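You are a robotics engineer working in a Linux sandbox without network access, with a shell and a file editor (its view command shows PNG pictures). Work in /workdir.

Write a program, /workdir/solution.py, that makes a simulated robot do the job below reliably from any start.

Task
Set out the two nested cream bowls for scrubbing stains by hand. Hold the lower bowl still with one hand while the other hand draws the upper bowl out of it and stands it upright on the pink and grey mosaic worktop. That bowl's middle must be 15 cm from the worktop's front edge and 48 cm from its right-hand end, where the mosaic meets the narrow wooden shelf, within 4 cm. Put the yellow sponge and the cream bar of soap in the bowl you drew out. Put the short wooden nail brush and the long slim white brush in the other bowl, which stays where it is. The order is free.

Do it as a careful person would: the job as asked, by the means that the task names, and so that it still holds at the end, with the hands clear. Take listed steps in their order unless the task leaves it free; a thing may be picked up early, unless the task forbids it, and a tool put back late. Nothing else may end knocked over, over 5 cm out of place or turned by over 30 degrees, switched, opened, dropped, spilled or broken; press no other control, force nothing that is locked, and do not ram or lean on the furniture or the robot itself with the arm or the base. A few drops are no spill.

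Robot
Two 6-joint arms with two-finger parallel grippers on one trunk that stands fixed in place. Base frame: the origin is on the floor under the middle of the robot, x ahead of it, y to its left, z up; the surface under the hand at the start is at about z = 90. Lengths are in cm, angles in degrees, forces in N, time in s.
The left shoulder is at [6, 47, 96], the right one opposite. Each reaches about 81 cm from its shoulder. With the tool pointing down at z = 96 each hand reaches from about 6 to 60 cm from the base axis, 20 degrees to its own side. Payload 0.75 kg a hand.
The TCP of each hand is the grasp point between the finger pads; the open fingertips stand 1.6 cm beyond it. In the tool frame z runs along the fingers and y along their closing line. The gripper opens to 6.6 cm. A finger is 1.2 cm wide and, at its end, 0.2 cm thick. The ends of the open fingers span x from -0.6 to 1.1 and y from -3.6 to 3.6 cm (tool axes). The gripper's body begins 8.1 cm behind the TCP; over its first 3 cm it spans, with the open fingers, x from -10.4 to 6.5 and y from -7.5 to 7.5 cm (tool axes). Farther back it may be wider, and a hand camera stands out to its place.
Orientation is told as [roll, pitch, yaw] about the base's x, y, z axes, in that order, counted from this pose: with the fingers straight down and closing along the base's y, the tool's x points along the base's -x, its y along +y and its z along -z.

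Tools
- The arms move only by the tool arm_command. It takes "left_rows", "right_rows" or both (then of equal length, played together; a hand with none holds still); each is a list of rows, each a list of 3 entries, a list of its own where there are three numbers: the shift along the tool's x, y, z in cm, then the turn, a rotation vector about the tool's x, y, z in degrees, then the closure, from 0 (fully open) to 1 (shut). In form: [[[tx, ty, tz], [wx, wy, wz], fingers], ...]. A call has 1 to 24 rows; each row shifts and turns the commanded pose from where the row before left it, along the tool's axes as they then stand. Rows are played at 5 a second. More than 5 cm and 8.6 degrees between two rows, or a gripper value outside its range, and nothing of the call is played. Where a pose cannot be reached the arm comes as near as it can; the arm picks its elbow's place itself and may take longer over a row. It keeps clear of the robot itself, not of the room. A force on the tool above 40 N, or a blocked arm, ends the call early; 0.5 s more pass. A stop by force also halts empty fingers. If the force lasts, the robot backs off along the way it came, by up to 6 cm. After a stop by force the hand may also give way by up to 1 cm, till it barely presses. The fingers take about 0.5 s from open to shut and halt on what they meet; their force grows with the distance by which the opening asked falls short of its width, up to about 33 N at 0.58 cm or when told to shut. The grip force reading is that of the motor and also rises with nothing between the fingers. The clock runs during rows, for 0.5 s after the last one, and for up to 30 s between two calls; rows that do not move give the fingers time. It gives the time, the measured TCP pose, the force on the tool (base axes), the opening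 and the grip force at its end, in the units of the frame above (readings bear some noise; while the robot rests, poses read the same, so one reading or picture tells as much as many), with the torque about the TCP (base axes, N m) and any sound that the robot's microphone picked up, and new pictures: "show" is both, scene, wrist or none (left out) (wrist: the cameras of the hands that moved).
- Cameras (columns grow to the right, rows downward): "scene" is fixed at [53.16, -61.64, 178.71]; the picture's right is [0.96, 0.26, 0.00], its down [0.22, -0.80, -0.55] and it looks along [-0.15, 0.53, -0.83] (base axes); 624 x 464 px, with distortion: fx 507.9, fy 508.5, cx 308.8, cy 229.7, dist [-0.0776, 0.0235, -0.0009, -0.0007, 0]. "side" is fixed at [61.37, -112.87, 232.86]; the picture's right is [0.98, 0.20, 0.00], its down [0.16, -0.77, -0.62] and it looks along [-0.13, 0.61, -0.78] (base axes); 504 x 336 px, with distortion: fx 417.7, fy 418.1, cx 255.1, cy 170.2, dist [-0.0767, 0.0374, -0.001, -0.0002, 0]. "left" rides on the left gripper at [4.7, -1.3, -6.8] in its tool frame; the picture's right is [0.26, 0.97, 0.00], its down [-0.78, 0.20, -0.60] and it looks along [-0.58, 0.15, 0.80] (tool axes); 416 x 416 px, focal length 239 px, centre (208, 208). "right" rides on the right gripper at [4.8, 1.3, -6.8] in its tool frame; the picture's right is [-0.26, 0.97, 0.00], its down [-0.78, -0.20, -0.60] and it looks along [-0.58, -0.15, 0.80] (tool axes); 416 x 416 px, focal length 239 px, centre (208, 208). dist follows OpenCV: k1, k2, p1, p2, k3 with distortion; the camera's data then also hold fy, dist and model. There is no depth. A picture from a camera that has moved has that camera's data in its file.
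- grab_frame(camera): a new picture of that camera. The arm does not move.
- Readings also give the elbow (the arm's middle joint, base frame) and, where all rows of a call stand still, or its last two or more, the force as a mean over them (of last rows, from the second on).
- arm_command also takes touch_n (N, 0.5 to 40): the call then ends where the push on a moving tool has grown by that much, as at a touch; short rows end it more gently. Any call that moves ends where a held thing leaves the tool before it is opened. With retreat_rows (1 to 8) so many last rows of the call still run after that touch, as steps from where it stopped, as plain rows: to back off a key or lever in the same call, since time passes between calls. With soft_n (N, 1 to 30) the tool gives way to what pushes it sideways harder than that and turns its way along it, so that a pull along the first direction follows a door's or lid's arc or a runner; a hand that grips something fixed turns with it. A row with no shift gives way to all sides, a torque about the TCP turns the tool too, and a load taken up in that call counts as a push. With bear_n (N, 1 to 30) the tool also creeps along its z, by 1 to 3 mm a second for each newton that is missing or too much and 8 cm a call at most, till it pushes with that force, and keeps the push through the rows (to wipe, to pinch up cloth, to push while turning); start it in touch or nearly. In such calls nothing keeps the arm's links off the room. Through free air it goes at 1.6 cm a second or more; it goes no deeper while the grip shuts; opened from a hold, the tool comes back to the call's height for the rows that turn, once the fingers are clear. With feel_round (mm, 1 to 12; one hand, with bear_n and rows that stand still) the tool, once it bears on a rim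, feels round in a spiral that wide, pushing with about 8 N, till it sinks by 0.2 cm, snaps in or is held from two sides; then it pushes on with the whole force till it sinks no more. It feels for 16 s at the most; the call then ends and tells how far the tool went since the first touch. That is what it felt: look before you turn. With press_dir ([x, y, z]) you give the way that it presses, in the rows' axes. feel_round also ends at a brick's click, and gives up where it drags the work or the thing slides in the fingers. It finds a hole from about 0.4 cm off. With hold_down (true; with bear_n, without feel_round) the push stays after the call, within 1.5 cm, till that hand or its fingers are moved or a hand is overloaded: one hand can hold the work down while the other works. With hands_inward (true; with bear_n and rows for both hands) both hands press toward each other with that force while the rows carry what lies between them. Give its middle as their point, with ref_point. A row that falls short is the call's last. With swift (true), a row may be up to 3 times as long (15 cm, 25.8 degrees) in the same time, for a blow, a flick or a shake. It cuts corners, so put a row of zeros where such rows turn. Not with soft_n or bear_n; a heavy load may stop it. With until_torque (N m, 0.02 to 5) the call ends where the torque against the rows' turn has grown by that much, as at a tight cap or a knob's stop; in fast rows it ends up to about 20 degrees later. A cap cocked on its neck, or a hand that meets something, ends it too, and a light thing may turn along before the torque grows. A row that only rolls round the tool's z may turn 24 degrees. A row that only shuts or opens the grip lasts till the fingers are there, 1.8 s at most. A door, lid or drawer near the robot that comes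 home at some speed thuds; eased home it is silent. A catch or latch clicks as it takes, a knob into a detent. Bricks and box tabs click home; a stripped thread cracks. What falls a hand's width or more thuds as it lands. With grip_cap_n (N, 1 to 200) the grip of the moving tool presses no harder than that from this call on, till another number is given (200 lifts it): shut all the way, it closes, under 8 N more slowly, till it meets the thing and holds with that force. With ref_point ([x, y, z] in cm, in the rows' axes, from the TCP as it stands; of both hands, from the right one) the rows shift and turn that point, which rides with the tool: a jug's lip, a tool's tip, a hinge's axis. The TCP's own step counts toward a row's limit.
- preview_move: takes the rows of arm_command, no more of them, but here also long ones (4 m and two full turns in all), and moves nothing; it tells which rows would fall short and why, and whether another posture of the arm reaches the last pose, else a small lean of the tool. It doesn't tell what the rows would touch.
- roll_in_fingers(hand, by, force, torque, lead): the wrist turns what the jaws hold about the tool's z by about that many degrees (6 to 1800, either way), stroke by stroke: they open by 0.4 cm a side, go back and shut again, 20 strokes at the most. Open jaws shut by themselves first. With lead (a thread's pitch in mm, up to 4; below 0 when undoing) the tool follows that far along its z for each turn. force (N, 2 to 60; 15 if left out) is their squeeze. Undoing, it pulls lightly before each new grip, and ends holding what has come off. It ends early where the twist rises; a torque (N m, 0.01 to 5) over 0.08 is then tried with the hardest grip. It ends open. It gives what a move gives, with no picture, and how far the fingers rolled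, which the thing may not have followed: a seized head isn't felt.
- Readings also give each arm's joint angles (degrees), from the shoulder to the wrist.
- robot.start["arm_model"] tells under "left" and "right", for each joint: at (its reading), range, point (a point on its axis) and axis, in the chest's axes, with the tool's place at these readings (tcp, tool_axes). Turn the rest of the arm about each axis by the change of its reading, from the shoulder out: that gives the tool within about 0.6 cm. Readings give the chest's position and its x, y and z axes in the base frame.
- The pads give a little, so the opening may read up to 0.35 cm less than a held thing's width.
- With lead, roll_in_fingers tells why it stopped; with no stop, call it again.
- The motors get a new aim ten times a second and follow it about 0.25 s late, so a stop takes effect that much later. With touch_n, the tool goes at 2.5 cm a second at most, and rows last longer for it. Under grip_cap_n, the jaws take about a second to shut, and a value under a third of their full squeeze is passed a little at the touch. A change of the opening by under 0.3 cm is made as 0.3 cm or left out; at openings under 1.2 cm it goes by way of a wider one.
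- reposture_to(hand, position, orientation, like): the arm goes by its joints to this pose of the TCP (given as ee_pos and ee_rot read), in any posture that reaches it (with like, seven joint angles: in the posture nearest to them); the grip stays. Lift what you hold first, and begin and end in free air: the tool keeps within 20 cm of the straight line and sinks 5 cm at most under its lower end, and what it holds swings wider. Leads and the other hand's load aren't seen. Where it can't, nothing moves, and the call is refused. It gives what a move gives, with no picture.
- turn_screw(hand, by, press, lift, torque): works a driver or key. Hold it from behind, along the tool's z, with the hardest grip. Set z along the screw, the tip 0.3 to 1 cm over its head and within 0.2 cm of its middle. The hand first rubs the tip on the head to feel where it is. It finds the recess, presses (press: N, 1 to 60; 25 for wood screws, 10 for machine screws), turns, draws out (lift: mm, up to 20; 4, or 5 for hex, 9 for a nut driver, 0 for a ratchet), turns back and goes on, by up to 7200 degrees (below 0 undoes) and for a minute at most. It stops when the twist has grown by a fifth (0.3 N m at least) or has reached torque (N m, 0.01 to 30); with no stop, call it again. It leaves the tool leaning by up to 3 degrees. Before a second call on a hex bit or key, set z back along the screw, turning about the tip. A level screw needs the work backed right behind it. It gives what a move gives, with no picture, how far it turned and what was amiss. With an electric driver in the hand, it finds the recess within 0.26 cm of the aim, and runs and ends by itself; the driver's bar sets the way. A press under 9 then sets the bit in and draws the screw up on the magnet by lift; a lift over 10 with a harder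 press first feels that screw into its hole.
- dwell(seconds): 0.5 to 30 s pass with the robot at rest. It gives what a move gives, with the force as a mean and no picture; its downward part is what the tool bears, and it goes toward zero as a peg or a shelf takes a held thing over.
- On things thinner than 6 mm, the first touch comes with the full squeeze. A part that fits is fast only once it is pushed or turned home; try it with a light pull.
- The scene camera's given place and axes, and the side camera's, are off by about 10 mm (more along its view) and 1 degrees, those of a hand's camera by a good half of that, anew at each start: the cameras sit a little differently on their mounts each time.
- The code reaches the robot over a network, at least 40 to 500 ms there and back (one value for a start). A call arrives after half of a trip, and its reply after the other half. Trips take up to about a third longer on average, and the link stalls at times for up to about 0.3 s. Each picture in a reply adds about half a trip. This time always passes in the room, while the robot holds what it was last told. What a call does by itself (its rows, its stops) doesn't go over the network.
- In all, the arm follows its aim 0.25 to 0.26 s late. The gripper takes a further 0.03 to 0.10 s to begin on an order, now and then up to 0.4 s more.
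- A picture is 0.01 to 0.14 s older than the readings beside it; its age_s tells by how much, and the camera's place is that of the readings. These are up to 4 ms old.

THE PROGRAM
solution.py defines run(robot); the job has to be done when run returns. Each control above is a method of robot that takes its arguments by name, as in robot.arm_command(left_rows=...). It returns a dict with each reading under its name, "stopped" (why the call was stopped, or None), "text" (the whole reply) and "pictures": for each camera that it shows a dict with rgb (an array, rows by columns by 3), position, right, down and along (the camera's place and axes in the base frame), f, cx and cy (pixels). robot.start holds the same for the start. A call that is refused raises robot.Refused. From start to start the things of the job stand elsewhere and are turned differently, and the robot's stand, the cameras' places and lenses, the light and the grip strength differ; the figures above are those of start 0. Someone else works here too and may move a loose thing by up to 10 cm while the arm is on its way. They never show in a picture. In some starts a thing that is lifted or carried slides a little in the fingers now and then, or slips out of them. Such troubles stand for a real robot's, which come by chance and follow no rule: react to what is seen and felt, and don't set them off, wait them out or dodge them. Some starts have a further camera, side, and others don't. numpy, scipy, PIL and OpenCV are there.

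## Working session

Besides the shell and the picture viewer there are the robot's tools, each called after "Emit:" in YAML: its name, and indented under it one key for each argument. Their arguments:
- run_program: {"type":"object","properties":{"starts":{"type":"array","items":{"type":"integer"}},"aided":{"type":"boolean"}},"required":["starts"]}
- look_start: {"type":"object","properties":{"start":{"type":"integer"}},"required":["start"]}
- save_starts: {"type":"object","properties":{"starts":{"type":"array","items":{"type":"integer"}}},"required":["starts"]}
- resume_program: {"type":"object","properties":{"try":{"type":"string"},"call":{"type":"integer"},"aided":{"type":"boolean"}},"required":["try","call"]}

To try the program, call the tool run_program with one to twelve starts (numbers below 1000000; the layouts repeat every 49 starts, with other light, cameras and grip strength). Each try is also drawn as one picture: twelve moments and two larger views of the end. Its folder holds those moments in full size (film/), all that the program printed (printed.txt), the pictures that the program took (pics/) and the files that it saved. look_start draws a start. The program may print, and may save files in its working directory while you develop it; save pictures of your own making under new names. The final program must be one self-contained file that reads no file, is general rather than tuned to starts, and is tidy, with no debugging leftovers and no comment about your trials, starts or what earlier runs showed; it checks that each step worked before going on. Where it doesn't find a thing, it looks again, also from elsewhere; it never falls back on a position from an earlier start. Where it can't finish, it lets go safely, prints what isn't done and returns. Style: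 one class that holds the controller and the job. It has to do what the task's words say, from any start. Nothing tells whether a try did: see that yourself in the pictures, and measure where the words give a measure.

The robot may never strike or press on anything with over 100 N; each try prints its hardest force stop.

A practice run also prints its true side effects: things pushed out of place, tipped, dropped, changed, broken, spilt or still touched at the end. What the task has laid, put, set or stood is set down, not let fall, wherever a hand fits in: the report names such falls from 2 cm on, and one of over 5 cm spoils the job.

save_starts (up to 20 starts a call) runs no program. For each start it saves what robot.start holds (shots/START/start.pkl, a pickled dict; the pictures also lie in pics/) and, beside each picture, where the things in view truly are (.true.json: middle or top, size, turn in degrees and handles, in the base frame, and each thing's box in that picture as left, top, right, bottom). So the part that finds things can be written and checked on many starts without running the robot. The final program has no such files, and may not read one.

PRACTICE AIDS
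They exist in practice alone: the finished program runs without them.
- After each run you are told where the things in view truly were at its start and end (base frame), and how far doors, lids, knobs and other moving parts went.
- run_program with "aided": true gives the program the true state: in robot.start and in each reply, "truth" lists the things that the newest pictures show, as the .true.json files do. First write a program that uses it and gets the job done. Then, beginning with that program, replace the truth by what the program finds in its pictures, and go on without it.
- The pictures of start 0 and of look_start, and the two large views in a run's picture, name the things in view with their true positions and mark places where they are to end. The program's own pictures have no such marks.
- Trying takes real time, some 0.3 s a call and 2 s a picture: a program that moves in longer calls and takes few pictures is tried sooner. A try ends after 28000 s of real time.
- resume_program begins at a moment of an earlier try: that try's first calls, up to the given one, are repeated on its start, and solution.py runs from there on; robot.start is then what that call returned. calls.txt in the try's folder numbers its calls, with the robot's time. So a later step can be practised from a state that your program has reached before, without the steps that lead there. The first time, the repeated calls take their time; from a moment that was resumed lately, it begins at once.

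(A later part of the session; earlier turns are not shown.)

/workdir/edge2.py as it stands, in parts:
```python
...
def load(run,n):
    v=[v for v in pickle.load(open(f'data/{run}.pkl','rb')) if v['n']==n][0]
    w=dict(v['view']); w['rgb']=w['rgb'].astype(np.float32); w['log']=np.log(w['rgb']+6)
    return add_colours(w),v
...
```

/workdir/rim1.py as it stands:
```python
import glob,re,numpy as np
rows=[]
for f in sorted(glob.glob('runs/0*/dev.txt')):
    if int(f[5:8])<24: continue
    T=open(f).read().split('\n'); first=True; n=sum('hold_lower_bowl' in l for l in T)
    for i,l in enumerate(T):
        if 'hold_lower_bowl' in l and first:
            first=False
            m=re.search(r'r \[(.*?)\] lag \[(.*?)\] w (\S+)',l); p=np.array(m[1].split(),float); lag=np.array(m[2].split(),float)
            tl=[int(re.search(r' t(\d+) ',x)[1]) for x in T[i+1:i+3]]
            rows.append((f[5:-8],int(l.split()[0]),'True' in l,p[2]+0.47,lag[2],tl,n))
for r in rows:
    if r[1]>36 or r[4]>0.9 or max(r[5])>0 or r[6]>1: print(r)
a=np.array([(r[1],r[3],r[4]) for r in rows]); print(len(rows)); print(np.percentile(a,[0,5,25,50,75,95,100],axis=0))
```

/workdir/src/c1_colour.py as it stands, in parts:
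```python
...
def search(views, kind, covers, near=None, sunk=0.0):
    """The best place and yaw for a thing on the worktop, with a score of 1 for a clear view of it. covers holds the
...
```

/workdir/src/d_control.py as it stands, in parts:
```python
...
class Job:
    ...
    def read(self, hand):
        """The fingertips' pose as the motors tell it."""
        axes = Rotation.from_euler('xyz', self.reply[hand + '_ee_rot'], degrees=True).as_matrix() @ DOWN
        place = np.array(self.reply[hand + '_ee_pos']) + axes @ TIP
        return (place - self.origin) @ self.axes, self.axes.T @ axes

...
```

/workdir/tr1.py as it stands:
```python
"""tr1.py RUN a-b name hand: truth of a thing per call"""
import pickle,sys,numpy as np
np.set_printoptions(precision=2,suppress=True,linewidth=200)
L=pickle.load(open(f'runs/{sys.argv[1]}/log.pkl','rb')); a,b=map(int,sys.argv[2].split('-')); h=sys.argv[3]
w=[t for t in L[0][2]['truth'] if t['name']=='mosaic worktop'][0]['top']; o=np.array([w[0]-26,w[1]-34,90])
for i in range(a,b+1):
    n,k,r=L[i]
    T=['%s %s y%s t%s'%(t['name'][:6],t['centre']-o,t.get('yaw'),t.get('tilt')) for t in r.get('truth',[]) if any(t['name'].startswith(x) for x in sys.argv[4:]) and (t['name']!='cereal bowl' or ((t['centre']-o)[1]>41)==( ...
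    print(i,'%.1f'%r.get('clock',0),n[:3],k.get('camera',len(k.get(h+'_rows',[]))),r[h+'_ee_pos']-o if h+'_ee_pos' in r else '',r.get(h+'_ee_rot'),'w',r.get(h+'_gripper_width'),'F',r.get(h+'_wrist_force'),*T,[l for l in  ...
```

```bash
cd /workdir; grep -v '^      [sf] ' runs/034_start153/dev.txt | grep -v "^      \(sponge\|soap\|white\)" | tr -s ' ' | cut -c1-170 | awk '/review/{r++} r<9' | head -120
```

```text
12 16s review 
 lower true [18. 29. 3.4] t0 err [-0.04 -0.05 -0. ] lean [0. 0.] 
 upper true [18. 29. 5.9] t0 err [-0.02 -0.1 -0. ] lean [0. 0.] 
 nail brush true [31.1 7.8 1.7] t0 err [-0.21 0.07 -0. ] -0 
15 26s watch_bowl lower bowl True l [ 7.91 58.03 21.33] lag [-0.1 0.03 0.28] w 6.60 r [17.55 17.38 12.31] lag [-0.38 -0.24 -0.11] w 1.45 
 lower true [18. 29. 3.4] t0 err [-0.04 0.03 -0. ] lean [0. 0.]
18 29s watch_bowl lower bowl True l [ 7.92 58.04 21.38] lag [-0.1 0.04 0.33] w 6.60 r [17.88 19.75 7.59] lag [ 0.03 -0.17 0.18] w 1.45 
 lower true [18. 29. 3.4] t0 err [-0.02 0.07 -0. ] lean [0. 0.]
28 40s watch_bowl lower bowl True l [ 7.88 58.02 21.52] lag [-0.13 0.03 0.47] w 6.60 r [17.9 21.16 7.04] lag [0.11 0.02 0.18] w 1.45 
 lower true [18. 29.2 3.4] t0 err [-0. 0.03 -0. ] lean [0. 0.]
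33 46s hold_lower_bowl True l [ 7.86 58.04 21.58] lag [-0.15 0.04 0.53] w 6.60 r [18. 21.45 6.58] lag [-0.26 0.02 0.54] w 1.45 
 lower true [18. 29.2 3.4] t0 err [-0. 0.03 -0. ] lean [0. 0.] 
 upper true [18. 29.6 5.9] t0 err [ 0.07 0.11 -0. ] lean [0. 0.]
38 54s watch_bowl upper bowl True l [16.09 37.25 10.25] lag [-0.19 -0.18 -0.28] w 2.60 r [18.11 21.45 6.57] lag [-0.16 0.01 0.52] w 1.48 
 upper true [18. 29.6 5.9] t0 err [-0.02 -0.02 -0. ] lean [0. 0.]
42 60s grip_upper_bowl True l [17.5 36.43 7.72] lag [-0.1 -0.01 -0.11] w 0.40 r [18.12 21.45 6.49] lag [-0.14 0.01 0.44] w 1.45 
 lower true [18. 29.3 3.4] t0 err [-0. -0.07 -0. ] lean [0. 0.] 
 upper true [18. 29.6 5.9] t0 err [-0.02 -0.02 -0. ] lean [0. 0.]
43 62s tip_upper_bowl l [17.4 36.55 7.7 ] lag [-0.2 -0.08 -1.43] w 0.38 r [18.14 21.43 6.41] lag [-0.13 -0. 0.37] w 1.45 
 lower true [18. 29.4 3.4] t0 err [-0. -0.17 -0. ] lean [0. 0.] 
 upper true [17.8 29.7 6.2] t3 err [ 0.18 -0.12 -0.3 ] lean [0. 0.]
65 87s pinch_lower_bowl False l [17.58 36.58 7.9 ] lag [0.07 0.15 0.17] w 0.38 r [18.23 20.37 13.69] lag [0.03 0.05 0.03] w 1.45 
 lower true [18.1 30.2 3.5] t1 err [-0.1 -0.97 -0.1 ] lean [0. 0.] 
 upper true [18. 29.9 5.9] t1 err [-0.02 -0.32 -0. ] lean [0. 0.]
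66 89s let_go left l [17.59 36.56 7.92] lag [0.09 0.14 0.19] w 2.58
68 92s let_go right r [18.28 20.36 13.94] lag [0.07 0.03 0.28] w 1.45
75 102s review 
 lower true [18.1 30.3 3.4] t0 err [-0.16 -0.14 -0. ] lean [0. 0.] 
 nail brush true [31.1 7.8 1.7] t0 err [-0.23 0.06 -0. ] -0 
 upper true [18. 30. 5.9] t0 err [-0.07 0.14 -0. ] lean [0. 0.]
78 110s watch_bowl lower bowl True l [ 7.79 58.02 20.98] lag [-0.16 0.01 0.01] w 6.58 r [21.75 19.14 12.81] lag [-0.13 -0.29 0.37] w 1.45 
 lower true [18.1 30.3 3.4] t0 err [-0.07 0.05 -0. ] lean [0. 0.]
81 114s watch_bowl lower bowl True l [ 7.78 58.04 21.01] lag [-0.18 0.03 0.04] w 6.58 r [21.17 21.71 7.82] lag [ 0.14 -0.2 0.85] w 1.45 
 lower true [18.1 30.3 3.4] t0 err [-0.07 0.09 -0. ] lean [0. 0.]
90 123s watch_bowl lower bowl True l [ 7.74 58.09 21.13] lag [-0.22 0.08 0.17] w 6.58 r [20.66 23.01 7.04] lag [-0.11 0.17 0.23] w 1.45 
 lower true [17.9 30.6 3.4] t0 err [-0.09 0.06 -0. ] lean [0. 0.]
94 128s hold_lower_bowl True l [ 7.74 58.1 21.15] lag [-0.22 0.09 0.19] w 6.58 r [20.42 23.49 6.58] lag [0.11 0.12 0.69] w 1.50 
 lower true [17.9 30.6 3.4] t0 err [-0.09 0.06 -0. ] lean [0. 0.] 
 upper true [17.6 30.8 5.9] t0 err [ 0.04 0.01 -0. ] lean [0. 0.]
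99 136s watch_bowl upper bowl True l [14.86 38.16 10.55] lag [-0.15 0.02 0.2 ] w 2.58 r [20.45 23.51 6.57] lag [0.14 0.14 0.68] w 1.50 
 upper true [17.6 30.9 5.9] t0 err [ 0. -0.05 -0. ] lean [0. 0.]
102 140s grip_upper_bowl True l [15.63 37.39 7.41] lag [-0.12 -0.14 0.02] w 0.40 r [20.4 23.6 6.58] lag [0.09 0.23 0.69] w 1.50 
 lower true [17.8 30.7 3.4] t0 err [ 0.01 -0.04 -0. ] lean [0. 0.] 
 upper true [17.6 31. 5.9] t0 err [ 0. -0.15 -0. ] lean [0. 0.]
103 143s tip_upper_bowl l [15.58 37.59 7.37] lag [-0.13 -0.06 -1.36] w 0.62 r [20.13 23.79 6.8 ] lag [-0.18 0.42 0.9 ] w 1.52 
 lower true [17.7 30.9 3.5] t1 err [ 0.11 -0.24 -0.1 ] lean [0. 0.] 
 upper true [17.5 31.2 5.9] t1 err [ 0.1 -0.35 -0. ] lean [0. 0.]
117 159s pinch_lower_bowl False l [15.76 37.65 7.53] lag [0.14 0.26 0.12] w 0.40 r [20.84 22.69 14.17] lag [-0.05 0.06 0.52] w 1.45 
 lower true [17.6 31.3 3.4] t0 err [ 0.08 -0.28 -0. ] lean [0. 0.] 
 upper true [17.8 31.2 5.9] t0 err [-0.2 -0.35 -0. ] lean [0. 0.]
118 161s let_go left l [15.77 37.64 7.53] lag [0.15 0.25 0.12] w 2.60
120 165s let_go right r [20.88 22.7 14.22] lag [-0.01 0.07 0.57] w 1.45
127 174s review 
 lower true [17.6 31.3 3.4] t0 err [ 0.14 -0.17 -0. ] lean [0. 0.] 
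 nail brush true [31.1 7.8 1.7] t0 err [-0.23 0.07 -0. ] -0 
 upper true [17.8 31.2 5.9] t0 err [-0.05 -0.07 -0. ] lean [0. 0.]
130 183s watch_bowl lower bowl True l [ 7.77 57.91 21.03] lag [-0.15 -0.11 0.07] w 6.60 r [13.85 20.19 12.41] lag [ 0.11 -0.35 0.06] w 1.45 
 lower true [17.6 31.3 3.4] t0 err [ 0. 0.03 -0. ] lean [0. 0.]
133 187s watch_bowl lower bowl True l [ 7.75 57.96 21.08] lag [-0.17 -0.06 0.12] w 6.60 r [14.38 22.86 7.71] lag [0.11 0.17 0.21] w 1.45 
 lower true [17.6 31.3 3.4] t0 err [-0.03 0.04 -0. ] lean [0. 0.]
141 195s watch_bowl lower bowl True l [ 7.71 57.97 21.17] lag [-0.21 -0.04 0.21] w 6.60 r [14.98 23.91 7.06] lag [0.04 0.22 0.25] w 1.45 
 lower true [17.8 31.5 3.4] t0 err [-0.05 0.05 -0. ] lean [0. 0.]
146 201s hold_lower_bowl True l [ 7.71 58.02 21.23] lag [-0.22 0.01 0.27] w 6.60 r [15.1 24.28 6.61] lag [0.09 0.07 0.23] w 1.45 
 lower true [17.8 31.5 3.4] t0 err [-0.05 0.05 -0. ] lean [0. 0.] 
 upper true [18. 31.8 5.9] t0 err [-0.08 0.06 -0. ] lean [0. 0.]
150 205s watch_bowl upper bowl True l [17.19 39.5 10.37] lag [-0.27 0.05 -0.4 ] w 2.60 r [15.09 24.3 6.59] lag [0.08 0.08 0.21] w 1.50 
 upper true [18. 31.8 5.9] t0 err [-0.08 0.02 -0. ] lean [0. 0.]
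159 216s grip_upper_bowl True l [18.31 38.57 8.03] lag [-0.27 -0.13 0.02] w 0.35 r [15.23 24.14 6.5 ] lag [ 0.22 -0.08 0.11] w 1.45 
 lower true [17.8 31.5 3.5] t1 err [-0.05 0.05 -0.1 ] lean [0. 0.] 
 upper true [18. 31.8 5.9] t1 err [-0.08 0.02 -0. ] lean [0. 0.]
160 218s tip_upper_bowl l [18.29 38.8 8.17] lag [-0.38 -0.15 -1.23] w 0.33 r [15.18 24.19 6.49] lag [ 0.17 -0.03 0.1 ] w 1.45 
 lower true [18. 31.6 3.4] t0 err [-0.25 -0.05 -0. ] lean [0. 0.] 
 upper true [18.4 31.9 6.8] t6 err [-0.48 -0.08 -0.9 ] lean [0. 0.]
166 226s pinch_lower_bowl True l [18.12 38.72 8.46] lag [-0.55 -0.23 -0.93] w 0.33 r [15.37 24.91 6.05] lag [ 0.18 -0.09 0.28] w 0.60 
 lower true [17.8 31.6 3.5] t2 err [-0.05 -0.05 -0.1 ] lean [0. 0.] 
 upper true [18.2 31.7 7.3] t7 err [-0.28 0.12 -1.4 ] lean [0. 0.]
177 240s carry_bowl l [15.1 56.06 5.8 ] lag [0.27 0.14 0.14] w 0.30 r [15.38 24.83 5.92] lag [ 0.19 -0.17 0.16] w 0.55 
 lower true [17.7 31.7 3.6] t4 err [ 0.05 -0.15 -0.2 ] lean [0. 0.] 
 upper true [15.3 49.1 3.4] t0 err [-0.68 -0.01 0.53] lean [-1. -1.]
178 242s let_go left l [15.06 56.07 5.8 ] lag [0.22 0.15 0.14] w 2.60
180 246s let_go right r [15.4 24.88 5.97] lag [ 0.21 -0.12 0.2 ] w 1.55
187 254s review 
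 lower true [17.8 31.7 3.4] t0 err [ 0.06 -0.12 -0. ] lean [0. 0.] 
 nail brush true [31.1 7.8 1.7] t0 err [-0.23 0.07 -0. ] -0 
 upper true [15.3 49.1 3.4] t0 err [-0.04 -0.1 -0. ] lean [0. 0.]
189 262s watch soap True 
192 265s watch soap True 
199 276s shut_on left soap True l [26.88 61.97 0.51] lag [0.05 0.09 0.22] w 4.70 
199 276s feels_right left soap True l [26.88 61.97 0.51] lag [0.05 0.09 0.22] w 4.70 
200 278s take left soap True l [26.64 63.05 10.25] lag [-0.12 -0.21 -0.22] w 4.70 
202 282s watch_bowl upper bowl True l [15.17 49.1 10.48] lag [-0.08 0.06 -0.02] w 4.60 r [ 5.19 3.68 20.45] lag [ 0.05 -0.1 0.26] w 6.60 
 upper true [15.3 49.1 3.4] t0 err [-0.1 -0.02 -0. ] lean [0. 0.]
214 296s let_go left l [15.41 49.07 1.75] lag [ 0.19 -0.01 0.66] w 5.35
216 303s shut_on left soap False l [15.24 49.07 10.54] lag [ 0.04 -0.01 0.07] w 0.00 
217 305s let_go left l [15.27 49.02 10.51] lag [ 0.07 -0.06 0.04] w 6.58
217 305s lay left soap upper bowl l [15.27 49.02 10.51] lag [ 0.07 -0.06 0.04] w 6.58 
 upper true [15.3 49.1 3.4] t0 err [-0.1 -0.02 -0. ] lean [0. 0.]
218 305s note_arrival soap upper bowl 
 upper true [15.3 49.1 3.4] t0 err [-0.1 -0.02 -0. ] lean [0. 0.]
224 310s review 
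 lower true [17.8 31.7 3.4] t0 err [ 0.07 -0.1 -0. ] lean [0. 0.] 
 nail brush true [31.1 7.8 1.7] t0 err [-0.2 0.06 -0. ] -0 
 upper true [15.3 49.1 3.4] t0 err [-0.05 -0.08 -0. ] lean [0. 0.]
226 318s watch sponge True 
229 321s watch sponge True 
233 329s shut_on left sponge True l [27.83 48.39 1.17] lag [ 0.05 -0.06 0.11] w 4.30 
233 329s feels_right left sponge True l [27.83 48.39 1.17] lag [ 0.05 -0.06 0.11] w 4.30 
234 332s take left sponge True l [29.11 55.01 10.41] lag [ 0.1 -0.14 -0.13] w 4.30 
236 334s watch_bowl upper bowl True l [14.77 50.87 11.73] lag [ 0.07 0.05 -0.12] w 4.30 r [ 4.85 3.93 20.12] lag [-0.11 -0.1 0.17] w 6.60 
 upper true [15.3 49.1 3.4] t0 err [-0. 0.06 -0. ] lean [0. 0.]
247 346s let_go left l [14.91 51. 5.48] lag [-0.04 -0.12 -0.04] w 6.60
249 354s shut_on left sponge False l [14.85 50.96 11.88] lag [ 0.04 -0.01 -0.07] w 0.07 
250 356s let_go left l [14.8 50.96 11.89] lag [-0.01 -0.02 -0.06] w 6.55
250 356s lay left sponge upper bowl l [14.8 50.96 11.89] lag [-0.01 -0.02 -0.06] w 6.55 
 upper true [15.3 49.1 3.4] t0 err [-0. 0.06 -0. ] lean [0. 0.]
251 356s note_arrival sponge upper bowl 
 upper true [15.3 49.1 3.4] t0 err [-0. 0.06 -0. ] lean [0. 0.]
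257 361s review 
 lower true [17.8 31.7 3.4] t0 err [ 0.08 -0.11 -0. ] lean [0. 0.] 
 nail brush true [31.1 7.8 1.7] t0 err [-0.21 0.07 -0. ] -0 
```

```bash
cd /workdir && for r in 127 81; do echo == $r; grep -v '^      ' runs/034_start$r/dev.txt | grep -v "watch\|let_go\|review\|feels\|shut_on" | tr -s ' ' | cut -c1-150; done; python rim1.py | tail -22
```

```text
== 127
36 48s hold_lower_bowl True l [ 7.89 58.23 21.21] lag [-0.09 0.21 0.3 ] w 6.60 r [17.5 21.86 6.52] lag [ 0.16 -0.1 1.27] w 1.53 
45 60s grip_upper_bowl True l [11.74 35.53 7.48] lag [0.13 0.1 0.55] w 0.39 r [17.55 21.87 6.5 ] lag [ 0.21 -0.09 1.25] w 1.53 
46 62s tip_upper_bowl l [11.7 35.61 7.57] lag [ 0.13 0.04 -0.71] w 0.45 r [17.46 21.96 6.53] lag [0.11 0. 1.28] w 1.53 
68 85s pinch_lower_bowl False l [11.69 35.62 7.85] lag [-0.06 0.08 0.36] w 0.34 r [17.97 20.6 13.86] lag [-0.14 -0.04 0.21] w 1.43 
98 124s hold_lower_bowl True l [ 7.62 58.05 21.26] lag [-0.18 0.18 0.24] w 6.60 r [13.25 22.1 6.43] lag [ 0.03 -0.02 0.71] w 1.46 
108 135s grip_upper_bowl True l [15.41 36.9 7.83] lag [-0.19 -0.25 0.36] w 0.34 r [13.26 22.09 6.27] lag [ 0.04 -0.03 0.55] w 1.47 
109 137s tip_upper_bowl l [15.32 37.24 8.1 ] lag [-0.31 -0.12 -0.69] w 0.31 r [13.23 22.12 6.27] lag [0.01 0. 0.55] w 1.50 
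116 145s pinch_lower_bowl True l [15.27 37.27 8.3 ] lag [-0.36 -0.1 -0.49] w 0.31 r [13.36 23.05 5.99] lag [-0.08 0.18 0.37] w 0.62 
126 158s carry_bowl l [14.09 55.74 5.17] lag [0. 0.07 0.42] w 0.31 r [13.33 22.9 5.88] lag [-0.11 0.03 0.27] w 0.61 
141 183s take left soap False l [ 5.63 63.79 3.03] lag [-0.15 0. -0.03] w 6.60 
157 210s take left soap True l [ 3.86 58.39 9.15] lag [-0.06 -0.05 -1.32] w 4.72 
175 237s lay left soap upper bowl l [13.71 48.9 10.81] lag [-0.01 0.02 0.34] w 6.59 
176 237s note_arrival soap upper bowl 
192 263s take left sponge True l [29.27 53.84 10.8 ] lag [-0.15 -0.06 0.3 ] w 4.73 
209 289s lay left sponge upper bowl l [13.56 48.57 10.79] lag [-0.03 -0.11 0.3 ] w 6.60 
210 289s note_arrival sponge upper bowl 
227 318s take right nail brush True r [27.95 9.9 12.04] lag [-0.14 0.08 -0.39] w 3.58 
246 344s lay right nail brush lower bowl r [13.86 26.79 13.04] lag [-0.13 -0. 0.62] w 6.57 
247 344s note_arrival nail brush lower bowl 
261 358s inspect right white brush r [ 5.23 3.75 20.13] lag [ 0.13 -0.14 0.17] w 6.57 
270 379s take right white brush True r [23.79 1.33 15.1 ] lag [-0.26 -0.1 -0.01] w 1.18 
289 404s lay right white brush lower bowl r [11.4 22.81 18.29] lag [ 0.04 -0.19 0.34] w 6.60 
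290 404s note_arrival white brush lower bowl 
0 stops
== 81
32 50s hold_lower_bowl True l [ 7.85 58.24 21.3 ] lag [-0.14 0.3 0.31] w 6.60 r [13.77 21.59 6.58] lag [-0.09 0.08 -0.12] w 1.46 
41 62s grip_upper_bowl True l [13.93 36.29 7.4 ] lag [-0.08 0. 0.45] w 0.49 r [13.9 21.48 6.5 ] lag [ 0.04 -0.03 -0.2 ] w 1.49 
42 64s tip_upper_bowl l [13.65 36.37 7.81] lag [-0.36 -0.05 -0.5 ] w 0.31 r [14.01 21.35 6.39] lag [ 0.15 -0.16 -0.31] w 1.43 
48 72s pinch_lower_bowl True l [13.67 36.47 7.95] lag [-0.34 0.05 -0.35] w 0.31 r [13.61 22.49 5.97] lag [ 0.18 -0.15 -0.53] w 0.67 
59 87s carry_bowl l [13.61 54.93 5.19] lag [-0.01 0.09 0.14] w 0.30 r [13.56 22.34 5.84] lag [ 0.13 -0.29 -0.67] w 0.64 
79 124s take left soap False l [13.19 63.63 4.81] lag [-0.02 0. -0.02] w 6.59 
95 150s take left soap True l [13.12 63.72 9.76] lag [-0.08 -0.06 -0.39] w 4.56 
112 174s lay left soap upper bowl l [14.17 48.1 10.24] lag [-0.02 0.02 0.09] w 6.60 
113 174s note_arrival soap upper bowl 
132 206s take left sponge True l [28.65 49.38 10.76] lag [-0.03 -0.03 0.39] w 4.73 
148 231s lay left sponge upper bowl l [15.8 48.45 10.72] lag [0.02 0.03 0.35] w 6.60 
149 231s note_arrival sponge upper bowl 
168 264s take right nail brush True r [27.9 16.94 11.13] lag [-0.02 0.04 -1.29] w 3.59 
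188 292s lay right nail brush lower bowl r [14.08 28.37 11.78] lag [ 0.05 -0.05 -0.63] w 6.58 
189 292s note_arrival nail brush lower bowl 
203 306s inspect right white brush r [ 5.07 3.99 19.39] lag [ 0.11 -0.01 -0.75] w 6.58 
211 327s take right white brush True r [ 9.33 6.06 14.14] lag [-0.09 -0.08 -0.81] w 1.08 
231 356s lay right white brush lower bowl r [12.06 32.19 16.66] lag [ 0.02 0.11 -0.96] w 6.60 
232 356s note_arrival white brush lower bowl 
STOP 78 stopped in row 5 (left hand): the held thing left the tool; the commanded pose is now the measured one []
1 stops
('032_start148', 36, True, np.float64(7.01), np.float64(1.11), [1, 1], 1)
('032_start153', 40, True, np.float64(6.9799999999999995), np.float64(0.88), [0, 0], 1)
('032_start154', 32, True, np.float64(6.9799999999999995), np.float64(1.07), [0, 0], 1)
('032_start157', 33, True, np.float64(6.72), np.float64(0.98), [0, 0], 1)
('032_start159', 35, True, np.float64(6.93), np.float64(1.13), [0, 0], 1)
('033_start109', 32, True, np.float64(6.88), np.float64(0.93), [0, 0], 1)
('033_start150', 32, True, np.float64(7.04), np.float64(1.07), [0, 0], 1)
('033_start159', 34, True, np.float64(6.819999999999999), np.float64(0.92), [0, 0], 1)
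('033_start168', 39, True, np.float64(7.0), np.float64(0.97), [0, 0], 1)
('033_start170', 38, True, np.float64(6.93), np.float64(1.58), [2, 4], 4)
('033_start181', 34, True, np.float64(6.8999999999999995), np.float64(0.92), [1, 1], 1)
('033_start184', 40, True, np.float64(6.819999999999999), np.float64(0.0), [0, 0], 1)
('034_start127', 36, True, np.float64(6.989999999999999), np.float64(1.27), [0, 0], 2)
('034_start153', 33, True, np.float64(7.05), np.float64(0.54), [0, 0], 3)
102
[[28.      6.67   -0.12  ]
 [31.      6.75    0.1915]
 [33.      6.82    0.47  ]
 [34.      6.93    0.635 ]
 [36.      7.      0.8475]
 [42.9     7.05    1.1195]
 [56.      7.12    1.58  ]]
```

```bash
cd /workdir && sed -n '/^257 /,$p' runs/034_start153/dev.txt | grep -v "^      \(sponge\|soap\|white\|upper\|lower\|[sf] [ulsw]\)" | tr -s ' ' | cut -c1-170 | head -40; python tr1.py 034_start153 257-280 right nail | cut -c1-200
```

```text
257 361s review 
 nail brush true [31.1 7.8 1.7] t0 err [-0.21 0.07 -0. ] -0 
 f nail n1 1.00
259 369s watch nail brush True 
 nail brush true [31.1 7.8 1.7] t0 err [-0.18 0.03 -0. ] -1
 f nail n1 1.00
263 374s watch nail brush True 
 nail brush true [31.1 7.8 1.7] t0 err [-0.15 0.05 -0. ] -1
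268 383s shut_on right nail brush True r [31.5 8.27 1.26] lag [0.23 0.14 0.25] w 3.60 
 nail brush true [31.3 7.7 1.7] t0 err [-0.1 0.27 -0. ] 0
268 383s feels_right right nail brush True r [31.5 8.27 1.26] lag [0.23 0.14 0.25] w 3.60 
 nail brush true [31.3 7.7 1.7] t0 err [-0.1 0.27 -0. ] 0
270 390s let_go right r [29.05 5. 10.91] lag [-0. 0. -0.02] w 6.58
270 390s take right nail brush False r [29.05 5. 10.91] lag [-0. 0. -0.02] w 6.58 
 nail brush true [52.7 4.8 1.7] t180 err [-0.6 23.79 9.62] -14
 s nail 0.00
 s nail 0.00
 s nail 0.00
 s nail 0.00
 s nail 0.00
 s nail 0.00
 s nail 0.00
 s nail 0.00
294 418s review 
 s nail 0.00
 s nail 0.00
 s nail 0.00
 s nail 0.00
 s nail 0.00
 s nail 0.00
 s nail 0.00
 s nail 0.00
318 450s review 
 s nail 0.00
 s nail 0.00
 s nail 0.00
 s nail 0.00
 s nail 0.00
 s nail 0.00
 s nail 0.00
257 0.0 gra side  None w None F None nail b [31.1  7.8  1.7] y77.0 t0 []
258 368.8 arm 9 [27.32  1.09 15.01] [-7.4, -21.0, 77.4] w 6.6 F [-17.9, -2.6, -6.0] nail b [31.1  7.8  1.7] y77.0 t0 []
259 0.0 gra right  None w None F None nail b [31.1  7.8  1.7] y77.0 t0 []
260 371.6 arm 8 [30.09  6.39  7.51] [-8.5, -20.9, 76.7] w 6.6 F [3.1, -0.6, 7.7] nail b [31.1  7.8  1.7] y77.0 t0 []
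261 372.7 arm 2 [30.12  6.83  6.33] [-8.1, -20.3, 76.9] w 6.6 F [-8.4, -2.3, 1.2] nail b [31.1  7.8  1.7] y77.0 t0 []
262 373.7 arm 2 [30.39  6.71  6.47] [-8.8, -20.1, 76.6] w 6.6 F [-4.2, -0.9, -7.3] nail b [31.1  7.8  1.7] y77.0 t0 []
263 0.0 gra right  None w None F None nail b [31.1  7.8  1.7] y77.0 t0 []
264 375.3 arm 2 [30.46  7.08  6.19] [-8.8, -20.4, 77.0] w 6.6 F [-19.7, -5.3, -4.2] nail b [31.1  7.8  1.7] y77.0 t0 []
265 376.4 arm 2 [30.45  7.12  6.16] [-8.9, -20.4, 77.3] w 6.6 F [4.2, 0.2, 5.8] nail b [31.1  7.8  1.7] y77.0 t0 []
266 377.5 arm 2 [30.42  7.11  6.  ] [-8.9, -20.3, 77.3] w 6.6 F [4.5, -0.6, 6.1] nail b [31.1  7.8  1.7] y77.0 t0 []
267 379.3 arm 6 [31.16  8.08  3.1 ] [-8.3, -20.2, 77.1] w 6.6 F [-14.4, -5.8, 0.0] nail b [31.1  7.8  1.7] y77.0 t0 []
268 383.2 arm 6 [31.34  8.25  3.01] [-8.6, -20.3, 77.2] w 3.6 F [4.1, 1.3, 4.2] nail b [31.3  7.7  1.7] y76.0 t0 []
269 387.0 arm 12 [28.9   4.96 12.68] [-8.4, -20.8, 77.2] w 0.93 F [8.4, 3.1, 4.9] nail b [52.7  4.8  1.7] y89.0 t180 []
270 389.9 arm 4 [28.9   4.96 12.66] [-8.3, -20.8, 77.2] w 6.58 F [1.7, 0.2, 1.5] nail b [52.7  4.8  1.7] y89.0 t180 []
271 390.7 arm 0 [28.9   4.95 12.66] [-8.3, -20.8, 77.2] w 6.58 F [1.6, -0.2, 1.4] nail b [52.7  4.8  1.7] y89.0 t180 []
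272 0.0 gra left  None w None F None nail b [52.7  4.8  1.7] y89.0 t180 []
273 393.9 arm 9 [ 5.26  4.38 22.08] [-0.4, -1.7, 30.1] w 6.58 F [12.9, 5.8, 6.4] nail b [52.7  4.8  1.7] y89.0 t180 []
274 0.0 gra right  None w None F None nail b [52.7  4.8  1.7] y89.0 t180 []
275 0.0 gra scene  None w None F None nail b [52.7  4.8  1.7] y89.0 t180 []
276 0.0 gra side  None w None F None nail b [52.7  4.8  1.7] y89.0 t180 []
277 398.7 arm 0 [ 5.17  4.36 22.06] [-0.4, -1.6, 30.2] w 6.58 F [10.1, 4.6, 4.4] nail b [52.7  4.8  1.7] y89.0 t180 []
278 0.0 gra left  None w None F None nail b [52.7  4.8  1.7] y89.0 t180 []
279 400.5 arm 3 [ 2.63  8.47 20.53] [-4.0, 13.5, 23.8] w 6.58 F [-10.0, -9.4, -9.5] nail b [52.7  4.8  1.7] y89.0 t180 []
280 0.0 gra right  None w None F None nail b [52.7  4.8  1.7] y89.0 t180 []
```

```bash
cd /workdir && cat > tip2.py <<'E'
import glob,re,numpy as np
rows=[]
def hand(l,h):
    m=re.search(h+r' \[(.*?)\] lag \[(.*?)\] w (\S+)',l); return np.array(m[1].split(),float),np.array(m[2].split(),float),float(m[3])
for f in sorted(glob.glob('runs/0*/dev.txt')):
    if int(f[5:8])<24: continue
    T=open(f).read().split('\n')
    for i,l in enumerate(T):
        if 'grip_upper_bowl True' in l: g=l
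        if 'tip_upper_bowl' in l: t=l; ti=i
        if 'pinch_lower_bowl' in l and 'ti' in dir() and ti:
            (p0,l0,w0),(p1,l1,w1),(p2,l2,_)=hand(g,' l'),hand(t,' l'),hand(l,' l')
            m=re.search(r'true \[(.*?)\] t(\d+)',T[ti+2]); m2=re.search(r'true \[(.*?)\] t(\d+)',T[ti+1])
            rows.append((p1[2]-p0[2],'%-13s rise %.2f then %.2f lag %.2f -> %.2f w %.2f %.2f upper z %s t%s lower t%s | right z %.2f lag %.2f | %s calls %d'%(f[5:-8],p1[2]-p0[2],p2[2]-p0[2],l0[2],l1[2],w0,w1,m[1].split()[2],m[2],m2[2],hand(g,' r')[0][2]+.47,hand(g,' r')[1][2],'True' in l,int(l.split()[0])-int(t.split()[0])))); ti=0
for _,s in sorted(rows)[:45]: print(s)
print(len(rows),np.percentile([r[0] for r in rows],[0,10,50,90,100])); print([s for _,s in sorted(rows)[45:] if 'False' in s])
E
python tip2.py
```

```text
034_start120  rise -0.10 then 0.09 lag 0.08 -> -1.33 w 0.38 0.40 upper z 7.5 t11 lower t0 | right z 6.77 lag 0.29 | True calls 7
027_start120  rise -0.06 then 0.12 lag -0.01 -> -1.38 w 0.31 0.31 upper z 7.5 t10 lower t0 | right z 6.75 lag 0.35 | True calls 7
034_start153  rise -0.04 then 0.12 lag 0.02 -> -1.36 w 0.40 0.62 upper z 5.9 t1 lower t1 | right z 7.05 lag 0.69 | False calls 14
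034_start153  rise -0.02 then 0.18 lag -0.11 -> -1.43 w 0.40 0.38 upper z 6.2 t3 lower t0 | right z 6.96 lag 0.44 | False calls 22
034_start126  rise -0.01 then 0.22 lag -0.17 -> -1.47 w 0.32 0.32 upper z 6.8 t7 lower t0 | right z 6.79 lag 0.69 | True calls 7
034_start76   rise 0.01 then 0.31 lag 0.65 -> -0.65 w 0.39 0.37 upper z 6.7 t6 lower t0 | right z 7.03 lag 0.11 | True calls 9
024_start6    rise 0.02 then 0.39 lag 0.60 -> -0.71 w 0.42 0.45 upper z 6. t0 lower t0 | right z 6.98 lag 0.70 | False calls 22
028_start74   rise 0.02 then 0.19 lag 0.12 -> -1.18 w 0.31 0.31 upper z 7.2 t11 lower t0 | right z 6.78 lag 0.61 | True calls 9
029_start120  rise 0.03 then 0.20 lag -0.16 -> -1.42 w 0.34 0.34 upper z 7.5 t10 lower t0 | right z 6.91 lag 0.70 | True calls 6
033_start175  rise 0.03 then 0.20 lag -0.26 -> -1.52 w 0.35 0.35 upper z 6.7 t7 lower t0 | right z 6.78 lag 0.62 | True calls 5
027_start125  rise 0.05 then 0.22 lag 0.66 -> -0.62 w 0.43 0.38 upper z 6.6 t6 lower t0 | right z 6.71 lag 0.11 | True calls 8
032_start154  rise 0.05 then 0.26 lag 0.62 -> -0.62 w 0.35 0.31 upper z 6.6 t6 lower t0 | right z 6.79 lag 0.87 | True calls 8
024_start1    rise 0.06 then 0.26 lag -0.40 -> -1.70 w 0.31 0.31 upper z 7.2 t10 lower t0 | right z 6.75 lag 0.72 | True calls 7
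024_start7    rise 0.06 then 0.22 lag -0.07 -> -1.31 w 0.31 0.31 upper z 6.7 t7 lower t0 | right z 6.77 lag 0.52 | True calls 15
033_start181  rise 0.06 then 0.18 lag 0.63 -> -0.65 w 0.31 0.31 upper z 6.8 t7 lower t0 | right z 6.74 lag 0.75 | True calls 6
030_start125  rise 0.07 then 0.18 lag 0.65 -> -0.61 w 0.41 0.38 upper z 6.7 t6 lower t0 | right z 6.71 lag 0.48 | True calls 8
029_start71   rise 0.07 then 0.30 lag -0.24 -> -1.47 w 0.32 0.32 upper z 7.8 t11 lower t0 | right z 6.75 lag 0.55 | True calls 8
032_start153  rise 0.09 then 0.35 lag -0.22 -> -1.41 w 0.40 0.40 upper z 6.5 t3 lower t0 | right z 6.75 lag 0.65 | True calls 7
034_start127  rise 0.09 then 0.37 lag 0.55 -> -0.71 w 0.39 0.45 upper z 5.9 t0 lower t0 | right z 6.97 lag 1.25 | False calls 22
024_start5    rise 0.10 then 0.32 lag 0.46 -> -0.74 w 0.43 0.40 upper z 6.8 t6 lower t0 | right z 6.75 lag 0.52 | True calls 7
033_start163  rise 0.11 then 0.25 lag 0.62 -> -0.58 w 0.37 0.37 upper z 7.1 t10 lower t0 | right z 6.78 lag 0.11 | True calls 6
025_start59   rise 0.12 then 0.26 lag -0.07 -> -1.28 w 0.32 0.29 upper z 6.7 t6 lower t0 | right z 6.78 lag 0.65 | True calls 8
025_start65   rise 0.13 then 0.24 lag 0.71 -> -0.46 w 0.30 0.30 upper z 7.1 t10 lower t0 | right z 6.84 lag 0.51 | True calls 6
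032_start163  rise 0.13 then 0.24 lag 0.63 -> -0.58 w 0.37 0.37 upper z 7. t9 lower t0 | right z 6.74 lag 0.43 | True calls 8
034_start153  rise 0.14 then 0.43 lag 0.02 -> -1.23 w 0.35 0.33 upper z 6.8 t6 lower t0 | right z 6.97 lag 0.11 | True calls 6
026_start126  rise 0.15 then 0.34 lag -0.40 -> -1.55 w 0.32 0.32 upper z 7.1 t8 lower t1 | right z 6.76 lag 0.54 | True calls 6
024_start39   rise 0.16 then 0.33 lag 0.46 -> -0.71 w 0.42 0.42 upper z 6.9 t6 lower t0 | right z 6.80 lag 0.19 | True calls 7
025_start53   rise 0.16 then 0.29 lag -0.16 -> -1.26 w 0.33 0.30 upper z 6.9 t8 lower t0 | right z 6.77 lag 0.36 | True calls 6
025_start58   rise 0.16 then 0.30 lag -0.14 -> -1.32 w 0.32 0.32 upper z 7. t7 lower t0 | right z 6.74 lag 0.81 | True calls 6
032_start162  rise 0.16 then 0.26 lag 0.12 -> -1.04 w 0.34 0.34 upper z 7.2 t11 lower t0 | right z 6.79 lag 0.62 | True calls 6
026_start134  rise 0.17 then 0.34 lag -0.41 -> -1.53 w 0.40 0.40 upper z 6.7 t7 lower t0 | right z 6.75 lag 0.14 | True calls 7
028_start102  rise 0.17 then 0.36 lag -0.18 -> -1.48 w 0.31 0.31 upper z 7.2 t10 lower t0 | right z 6.76 lag 1.14 | True calls 7
028_start54   rise 0.18 then 0.33 lag 0.42 -> -0.76 w 0.39 0.34 upper z 7. t6 lower t0 | right z 6.75 lag 0.55 | True calls 6
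032_start150  rise 0.18 then 0.35 lag 0.34 -> -0.79 w 0.32 0.29 upper z 6.9 t6 lower t0 | right z 6.80 lag 0.55 | True calls 8
033_start171  rise 0.18 then 0.26 lag -0.04 -> -1.17 w 0.30 0.30 upper z 6.7 t7 lower t0 | right z 6.79 lag 0.80 | True calls 5
031_start63   rise 0.20 then 0.51 lag 0.54 -> -0.69 w 0.44 0.42 upper z 6.6 t6 lower t0 | right z 6.85 lag 0.38 | True calls 8
026_start136  rise 0.21 then 0.38 lag 0.55 -> -0.60 w 0.34 0.31 upper z 6.7 t6 lower t0 | right z 6.95 lag 0.98 | True calls 6
033_start177  rise 0.21 then 0.34 lag -0.32 -> -1.40 w 0.32 0.32 upper z 6.8 t7 lower t0 | right z 6.82 lag 0.13 | True calls 6
033_start180  rise 0.21 then 0.33 lag -0.08 -> -1.18 w 0.34 0.31 upper z 6.9 t7 lower t0 | right z 6.74 lag 0.61 | True calls 7
026_start118  rise 0.22 then 0.35 lag 0.57 -> -0.59 w 0.32 0.32 upper z 7. t9 lower t0 | right z 6.73 lag 0.45 | True calls 7
032_start148  rise 0.22 then 0.33 lag -0.28 -> -1.49 w 0.42 0.42 upper z 6.9 t6 lower t0 | right z 6.78 lag 0.88 | True calls 6
033_start109  rise 0.22 then 0.37 lag -0.25 -> -1.37 w 0.34 0.30 upper z 6.7 t6 lower t0 | right z 6.78 lag 0.83 | True calls 9
028_start120  rise 0.22 then 0.47 lag -0.21 -> -1.30 w 0.34 0.31 upper z 7.5 t7 lower t0 | right z 6.76 lag 0.45 | True calls 7
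032_start157  rise 0.22 then 0.28 lag 0.70 -> -0.42 w 0.33 0.30 upper z 6.9 t7 lower t0 | right z 6.70 lag 0.96 | True calls 6
030_start66   rise 0.23 then 0.38 lag 0.48 -> -0.60 w 0.30 0.30 upper z 7.2 t7 lower t0 | right z 6.78 lag 0.65 | True calls 6
107 [-0.1   0.05  0.26  0.44  0.68]
['030_start112  rise 0.27 then 0.31 lag 0.50 -> -0.65 w 0.45 0.42 upper z 6.7 t6 lower t0 | right z 6.80 lag 0.47 | False calls 15']
```

```bash
cd /workdir && cat > slips2.py <<'E'
"""How far a thing flew after it left the hand, against the hand's lean."""
import pickle,sys,glob,numpy as np
from scipy.spatial.transform import Rotation
np.set_printoptions(precision=1,suppress=True,linewidth=200)
for f in sorted(glob.glob('runs/0[123]*/dev.txt')):
    t=open(f).read()
    if 'held thing left' not in t: continue
    L=pickle.load(open(f.replace('dev.txt','log.pkl'),'rb'))
    for i,(n,k,r) in enumerate(L):
        if 'held thing left' in r.get('text',''):
            h='left' if '(left hand)' in r['text'] else 'right'
            j=max(j for j in range(i) if 'grip_cap_n' in L[j][1]); g=L[j][2]
            T=min((t for t in g['truth'] if t['name'] in('soap bar','nail brush','stain brush','sponge')),key=lambda t:np.linalg.norm(np.array(t['centre'])-g[h+'_ee_pos']))
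            d=np.array(r[h+'_ee_pos'])-g[h+'_ee_pos']
            E=[t for m in range(i,min(i+6,len(L))) for t in L[m][2].get('truth',[]) if t['name']==T['name']]
            if not E: continue
            A=Rotation.from_euler('xyz',r[h+'_ee_rot'],degrees=True).as_matrix()@np.diag([-1,1,-1.]); fly=np.array(E[-1]['centre'])-T['centre']-d
            y=A[:,1]*np.sign(A[0,1]); 
            print(f[5:-8].ljust(13),T['name'][:5],'h %.1f'%d[2],'lean',np.degrees(np.arcsin(A[:2,2])),'closing',y,'flew',fly[:2],'%.1f'%np.hypot(*fly[:2]),'tilt',E[-1]['tilt'],'F',g[h+'_grasp_force'],'w',r[h+'_gripper_width'])
E
python slips2.py | sort -k2,2 -s
```

```text
018_start5    nail  h 4.3 lean [ 4.9 40.7] closing [0.9 0.2 0.3] flew [0.6 2.3] 2.4 tilt 0 F 26.2 w 0.0
018_start7    nail  h 8.4 lean [10.8 -3.7] closing [ 0.1 -1.   0.1] flew [1.5 7.5] 7.7 tilt 180 F 22.6 w 0.0
024_start7    nail  h 6.5 lean [10.9 -3.9] closing [ 0.1 -1.   0.1] flew [0.7 0.2] 0.8 tilt 0 F 9.4 w 0.86
018_start1    soap  h 8.7 lean [ 7.2 -8.3] closing [ 0.3 -0.9  0.2] flew [0.3 0.8] 0.9 tilt 0 F 19.0 w 0.27
024_start37   nail  h 4.3 lean [ 3.1 28.8] closing [1.  0.1 0.1] flew [0.5 2. ] 2.0 tilt 0 F 9.4 w 1.51
026_start98   nail  h 8.1 lean [9.6 4.4] closing [ 0.4 -0.9  0. ] flew [0.2 0.5] 0.5 tilt 0 F 8.1 w 1.78
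028_start68   nail  h 8.3 lean [10.6  0.9] closing [ 0.2 -1.   0. ] flew [1.  3.3] 3.4 tilt 77 F 8.7 w 1.79
028_start68   nail  h 9.2 lean [-7.1 13.6] closing [ 0.5 -0.8 -0.3] flew [-3.  -1.6] 3.4 tilt 90 F 7.9 w 0.57
028_start81   nail  h 4.8 lean [ 8.  20.8] closing [ 1.  -0.   0.1] flew [0.6 1.4] 1.6 tilt 0 F 9.0 w 1.28
031_start63   nail  h 9.1 lean [21.1  8. ] closing [0.2 1.  0.2] flew [2.1 1. ] 2.4 tilt 0 F 9.6 w 0.68
020_start12   soap  h 5.7 lean [-3.1  0.2] closing [ 1.   0.1 -0.1] flew [-0.2 -0.2] 0.3 tilt 0 F 10.2 w 2.63
021_start20   soap  h 5.0 lean [  1.3 -12.2] closing [ 0.6 -0.8  0.2] flew [-0.  -0.1] 0.1 tilt 0 F 10.0 w 2.92
021_start22   soap  h 5.9 lean [7.4 2.2] closing [0.5 0.9 0.1] flew [-0.  -0.1] 0.1 tilt 0 F 9.7 w 2.64
022_start20   soap  h 4.8 lean [ -6.9 -18.3] closing [ 0.6 -0.8  0.2] flew [-0.4 -0.8] 0.9 tilt 0 F 10.3 w 2.96
024_start17   soap  h 8.5 lean [-2.1  1.2] closing [ 0.9 -0.4 -0. ] flew [-1.9  1. ] 2.2 tilt 0 F 10.7 w 1.87
025_start70   soap  h 9.0 lean [0.5 0. ] closing [0.1 1.  0. ] flew [ 5.7 -2.7] 6.3 tilt 0 F 9.8 w 2.11
034_start81   soap  h 4.5 lean [-0.8 -2.2] closing [ 1.  0. -0.] flew [0. 0.] 0.0 tilt 0 F 11.1 w 1.18
025_start61   stain h 8.2 lean [11.4 -3.2] closing [0.3 1.  0. ] flew [ 1.5 -0.4] 1.5 tilt 0 F 12.2 w 0.0
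031_start68   stain h 4.1 lean [-2.4 19. ] closing [1.  0.2 0. ] flew [ 0.5 -0.1] 0.5 tilt 2 F 13.0 w 0.0
032_start165  nail  h 9.6 lean [15.5  4. ] closing [ 0.6 -0.8  0.1] flew [10.5  5.1] 11.7 tilt 90 F 9.1 w 0.1
033_start184  nail  h 11.5 lean [ 3.  28.8] closing [1.  0.1 0.1] flew [9.7 2.1] 9.9 tilt 180 F 9.9 w 1.26
034_start153  nail  h 9.7 lean [12.7 18.1] closing [ 1.  -0.3  0.1] flew [23.8  0.4] 23.8 tilt 180 F 9.1 w 0.93
026_start136  soap  h 8.0 lean [-2.6 -7.5] closing [ 0.4  0.9 -0.1] flew [0.3 0.6] 0.7 tilt 0 F 11.1 w 1.25
033_start150  soap  h 6.4 lean [ 2.4 -7.6] closing [ 0.5 -0.8  0.1] flew [ 0.  -0.3] 0.3 tilt 0 F 10.4 w 1.94
033_start150  soap  h 8.2 lean [ 2.6 -7.1] closing [ 0.5 -0.8  0.1] flew [-0.5  0.8] 1.0 tilt 0 F 12.7 w 1.91
```

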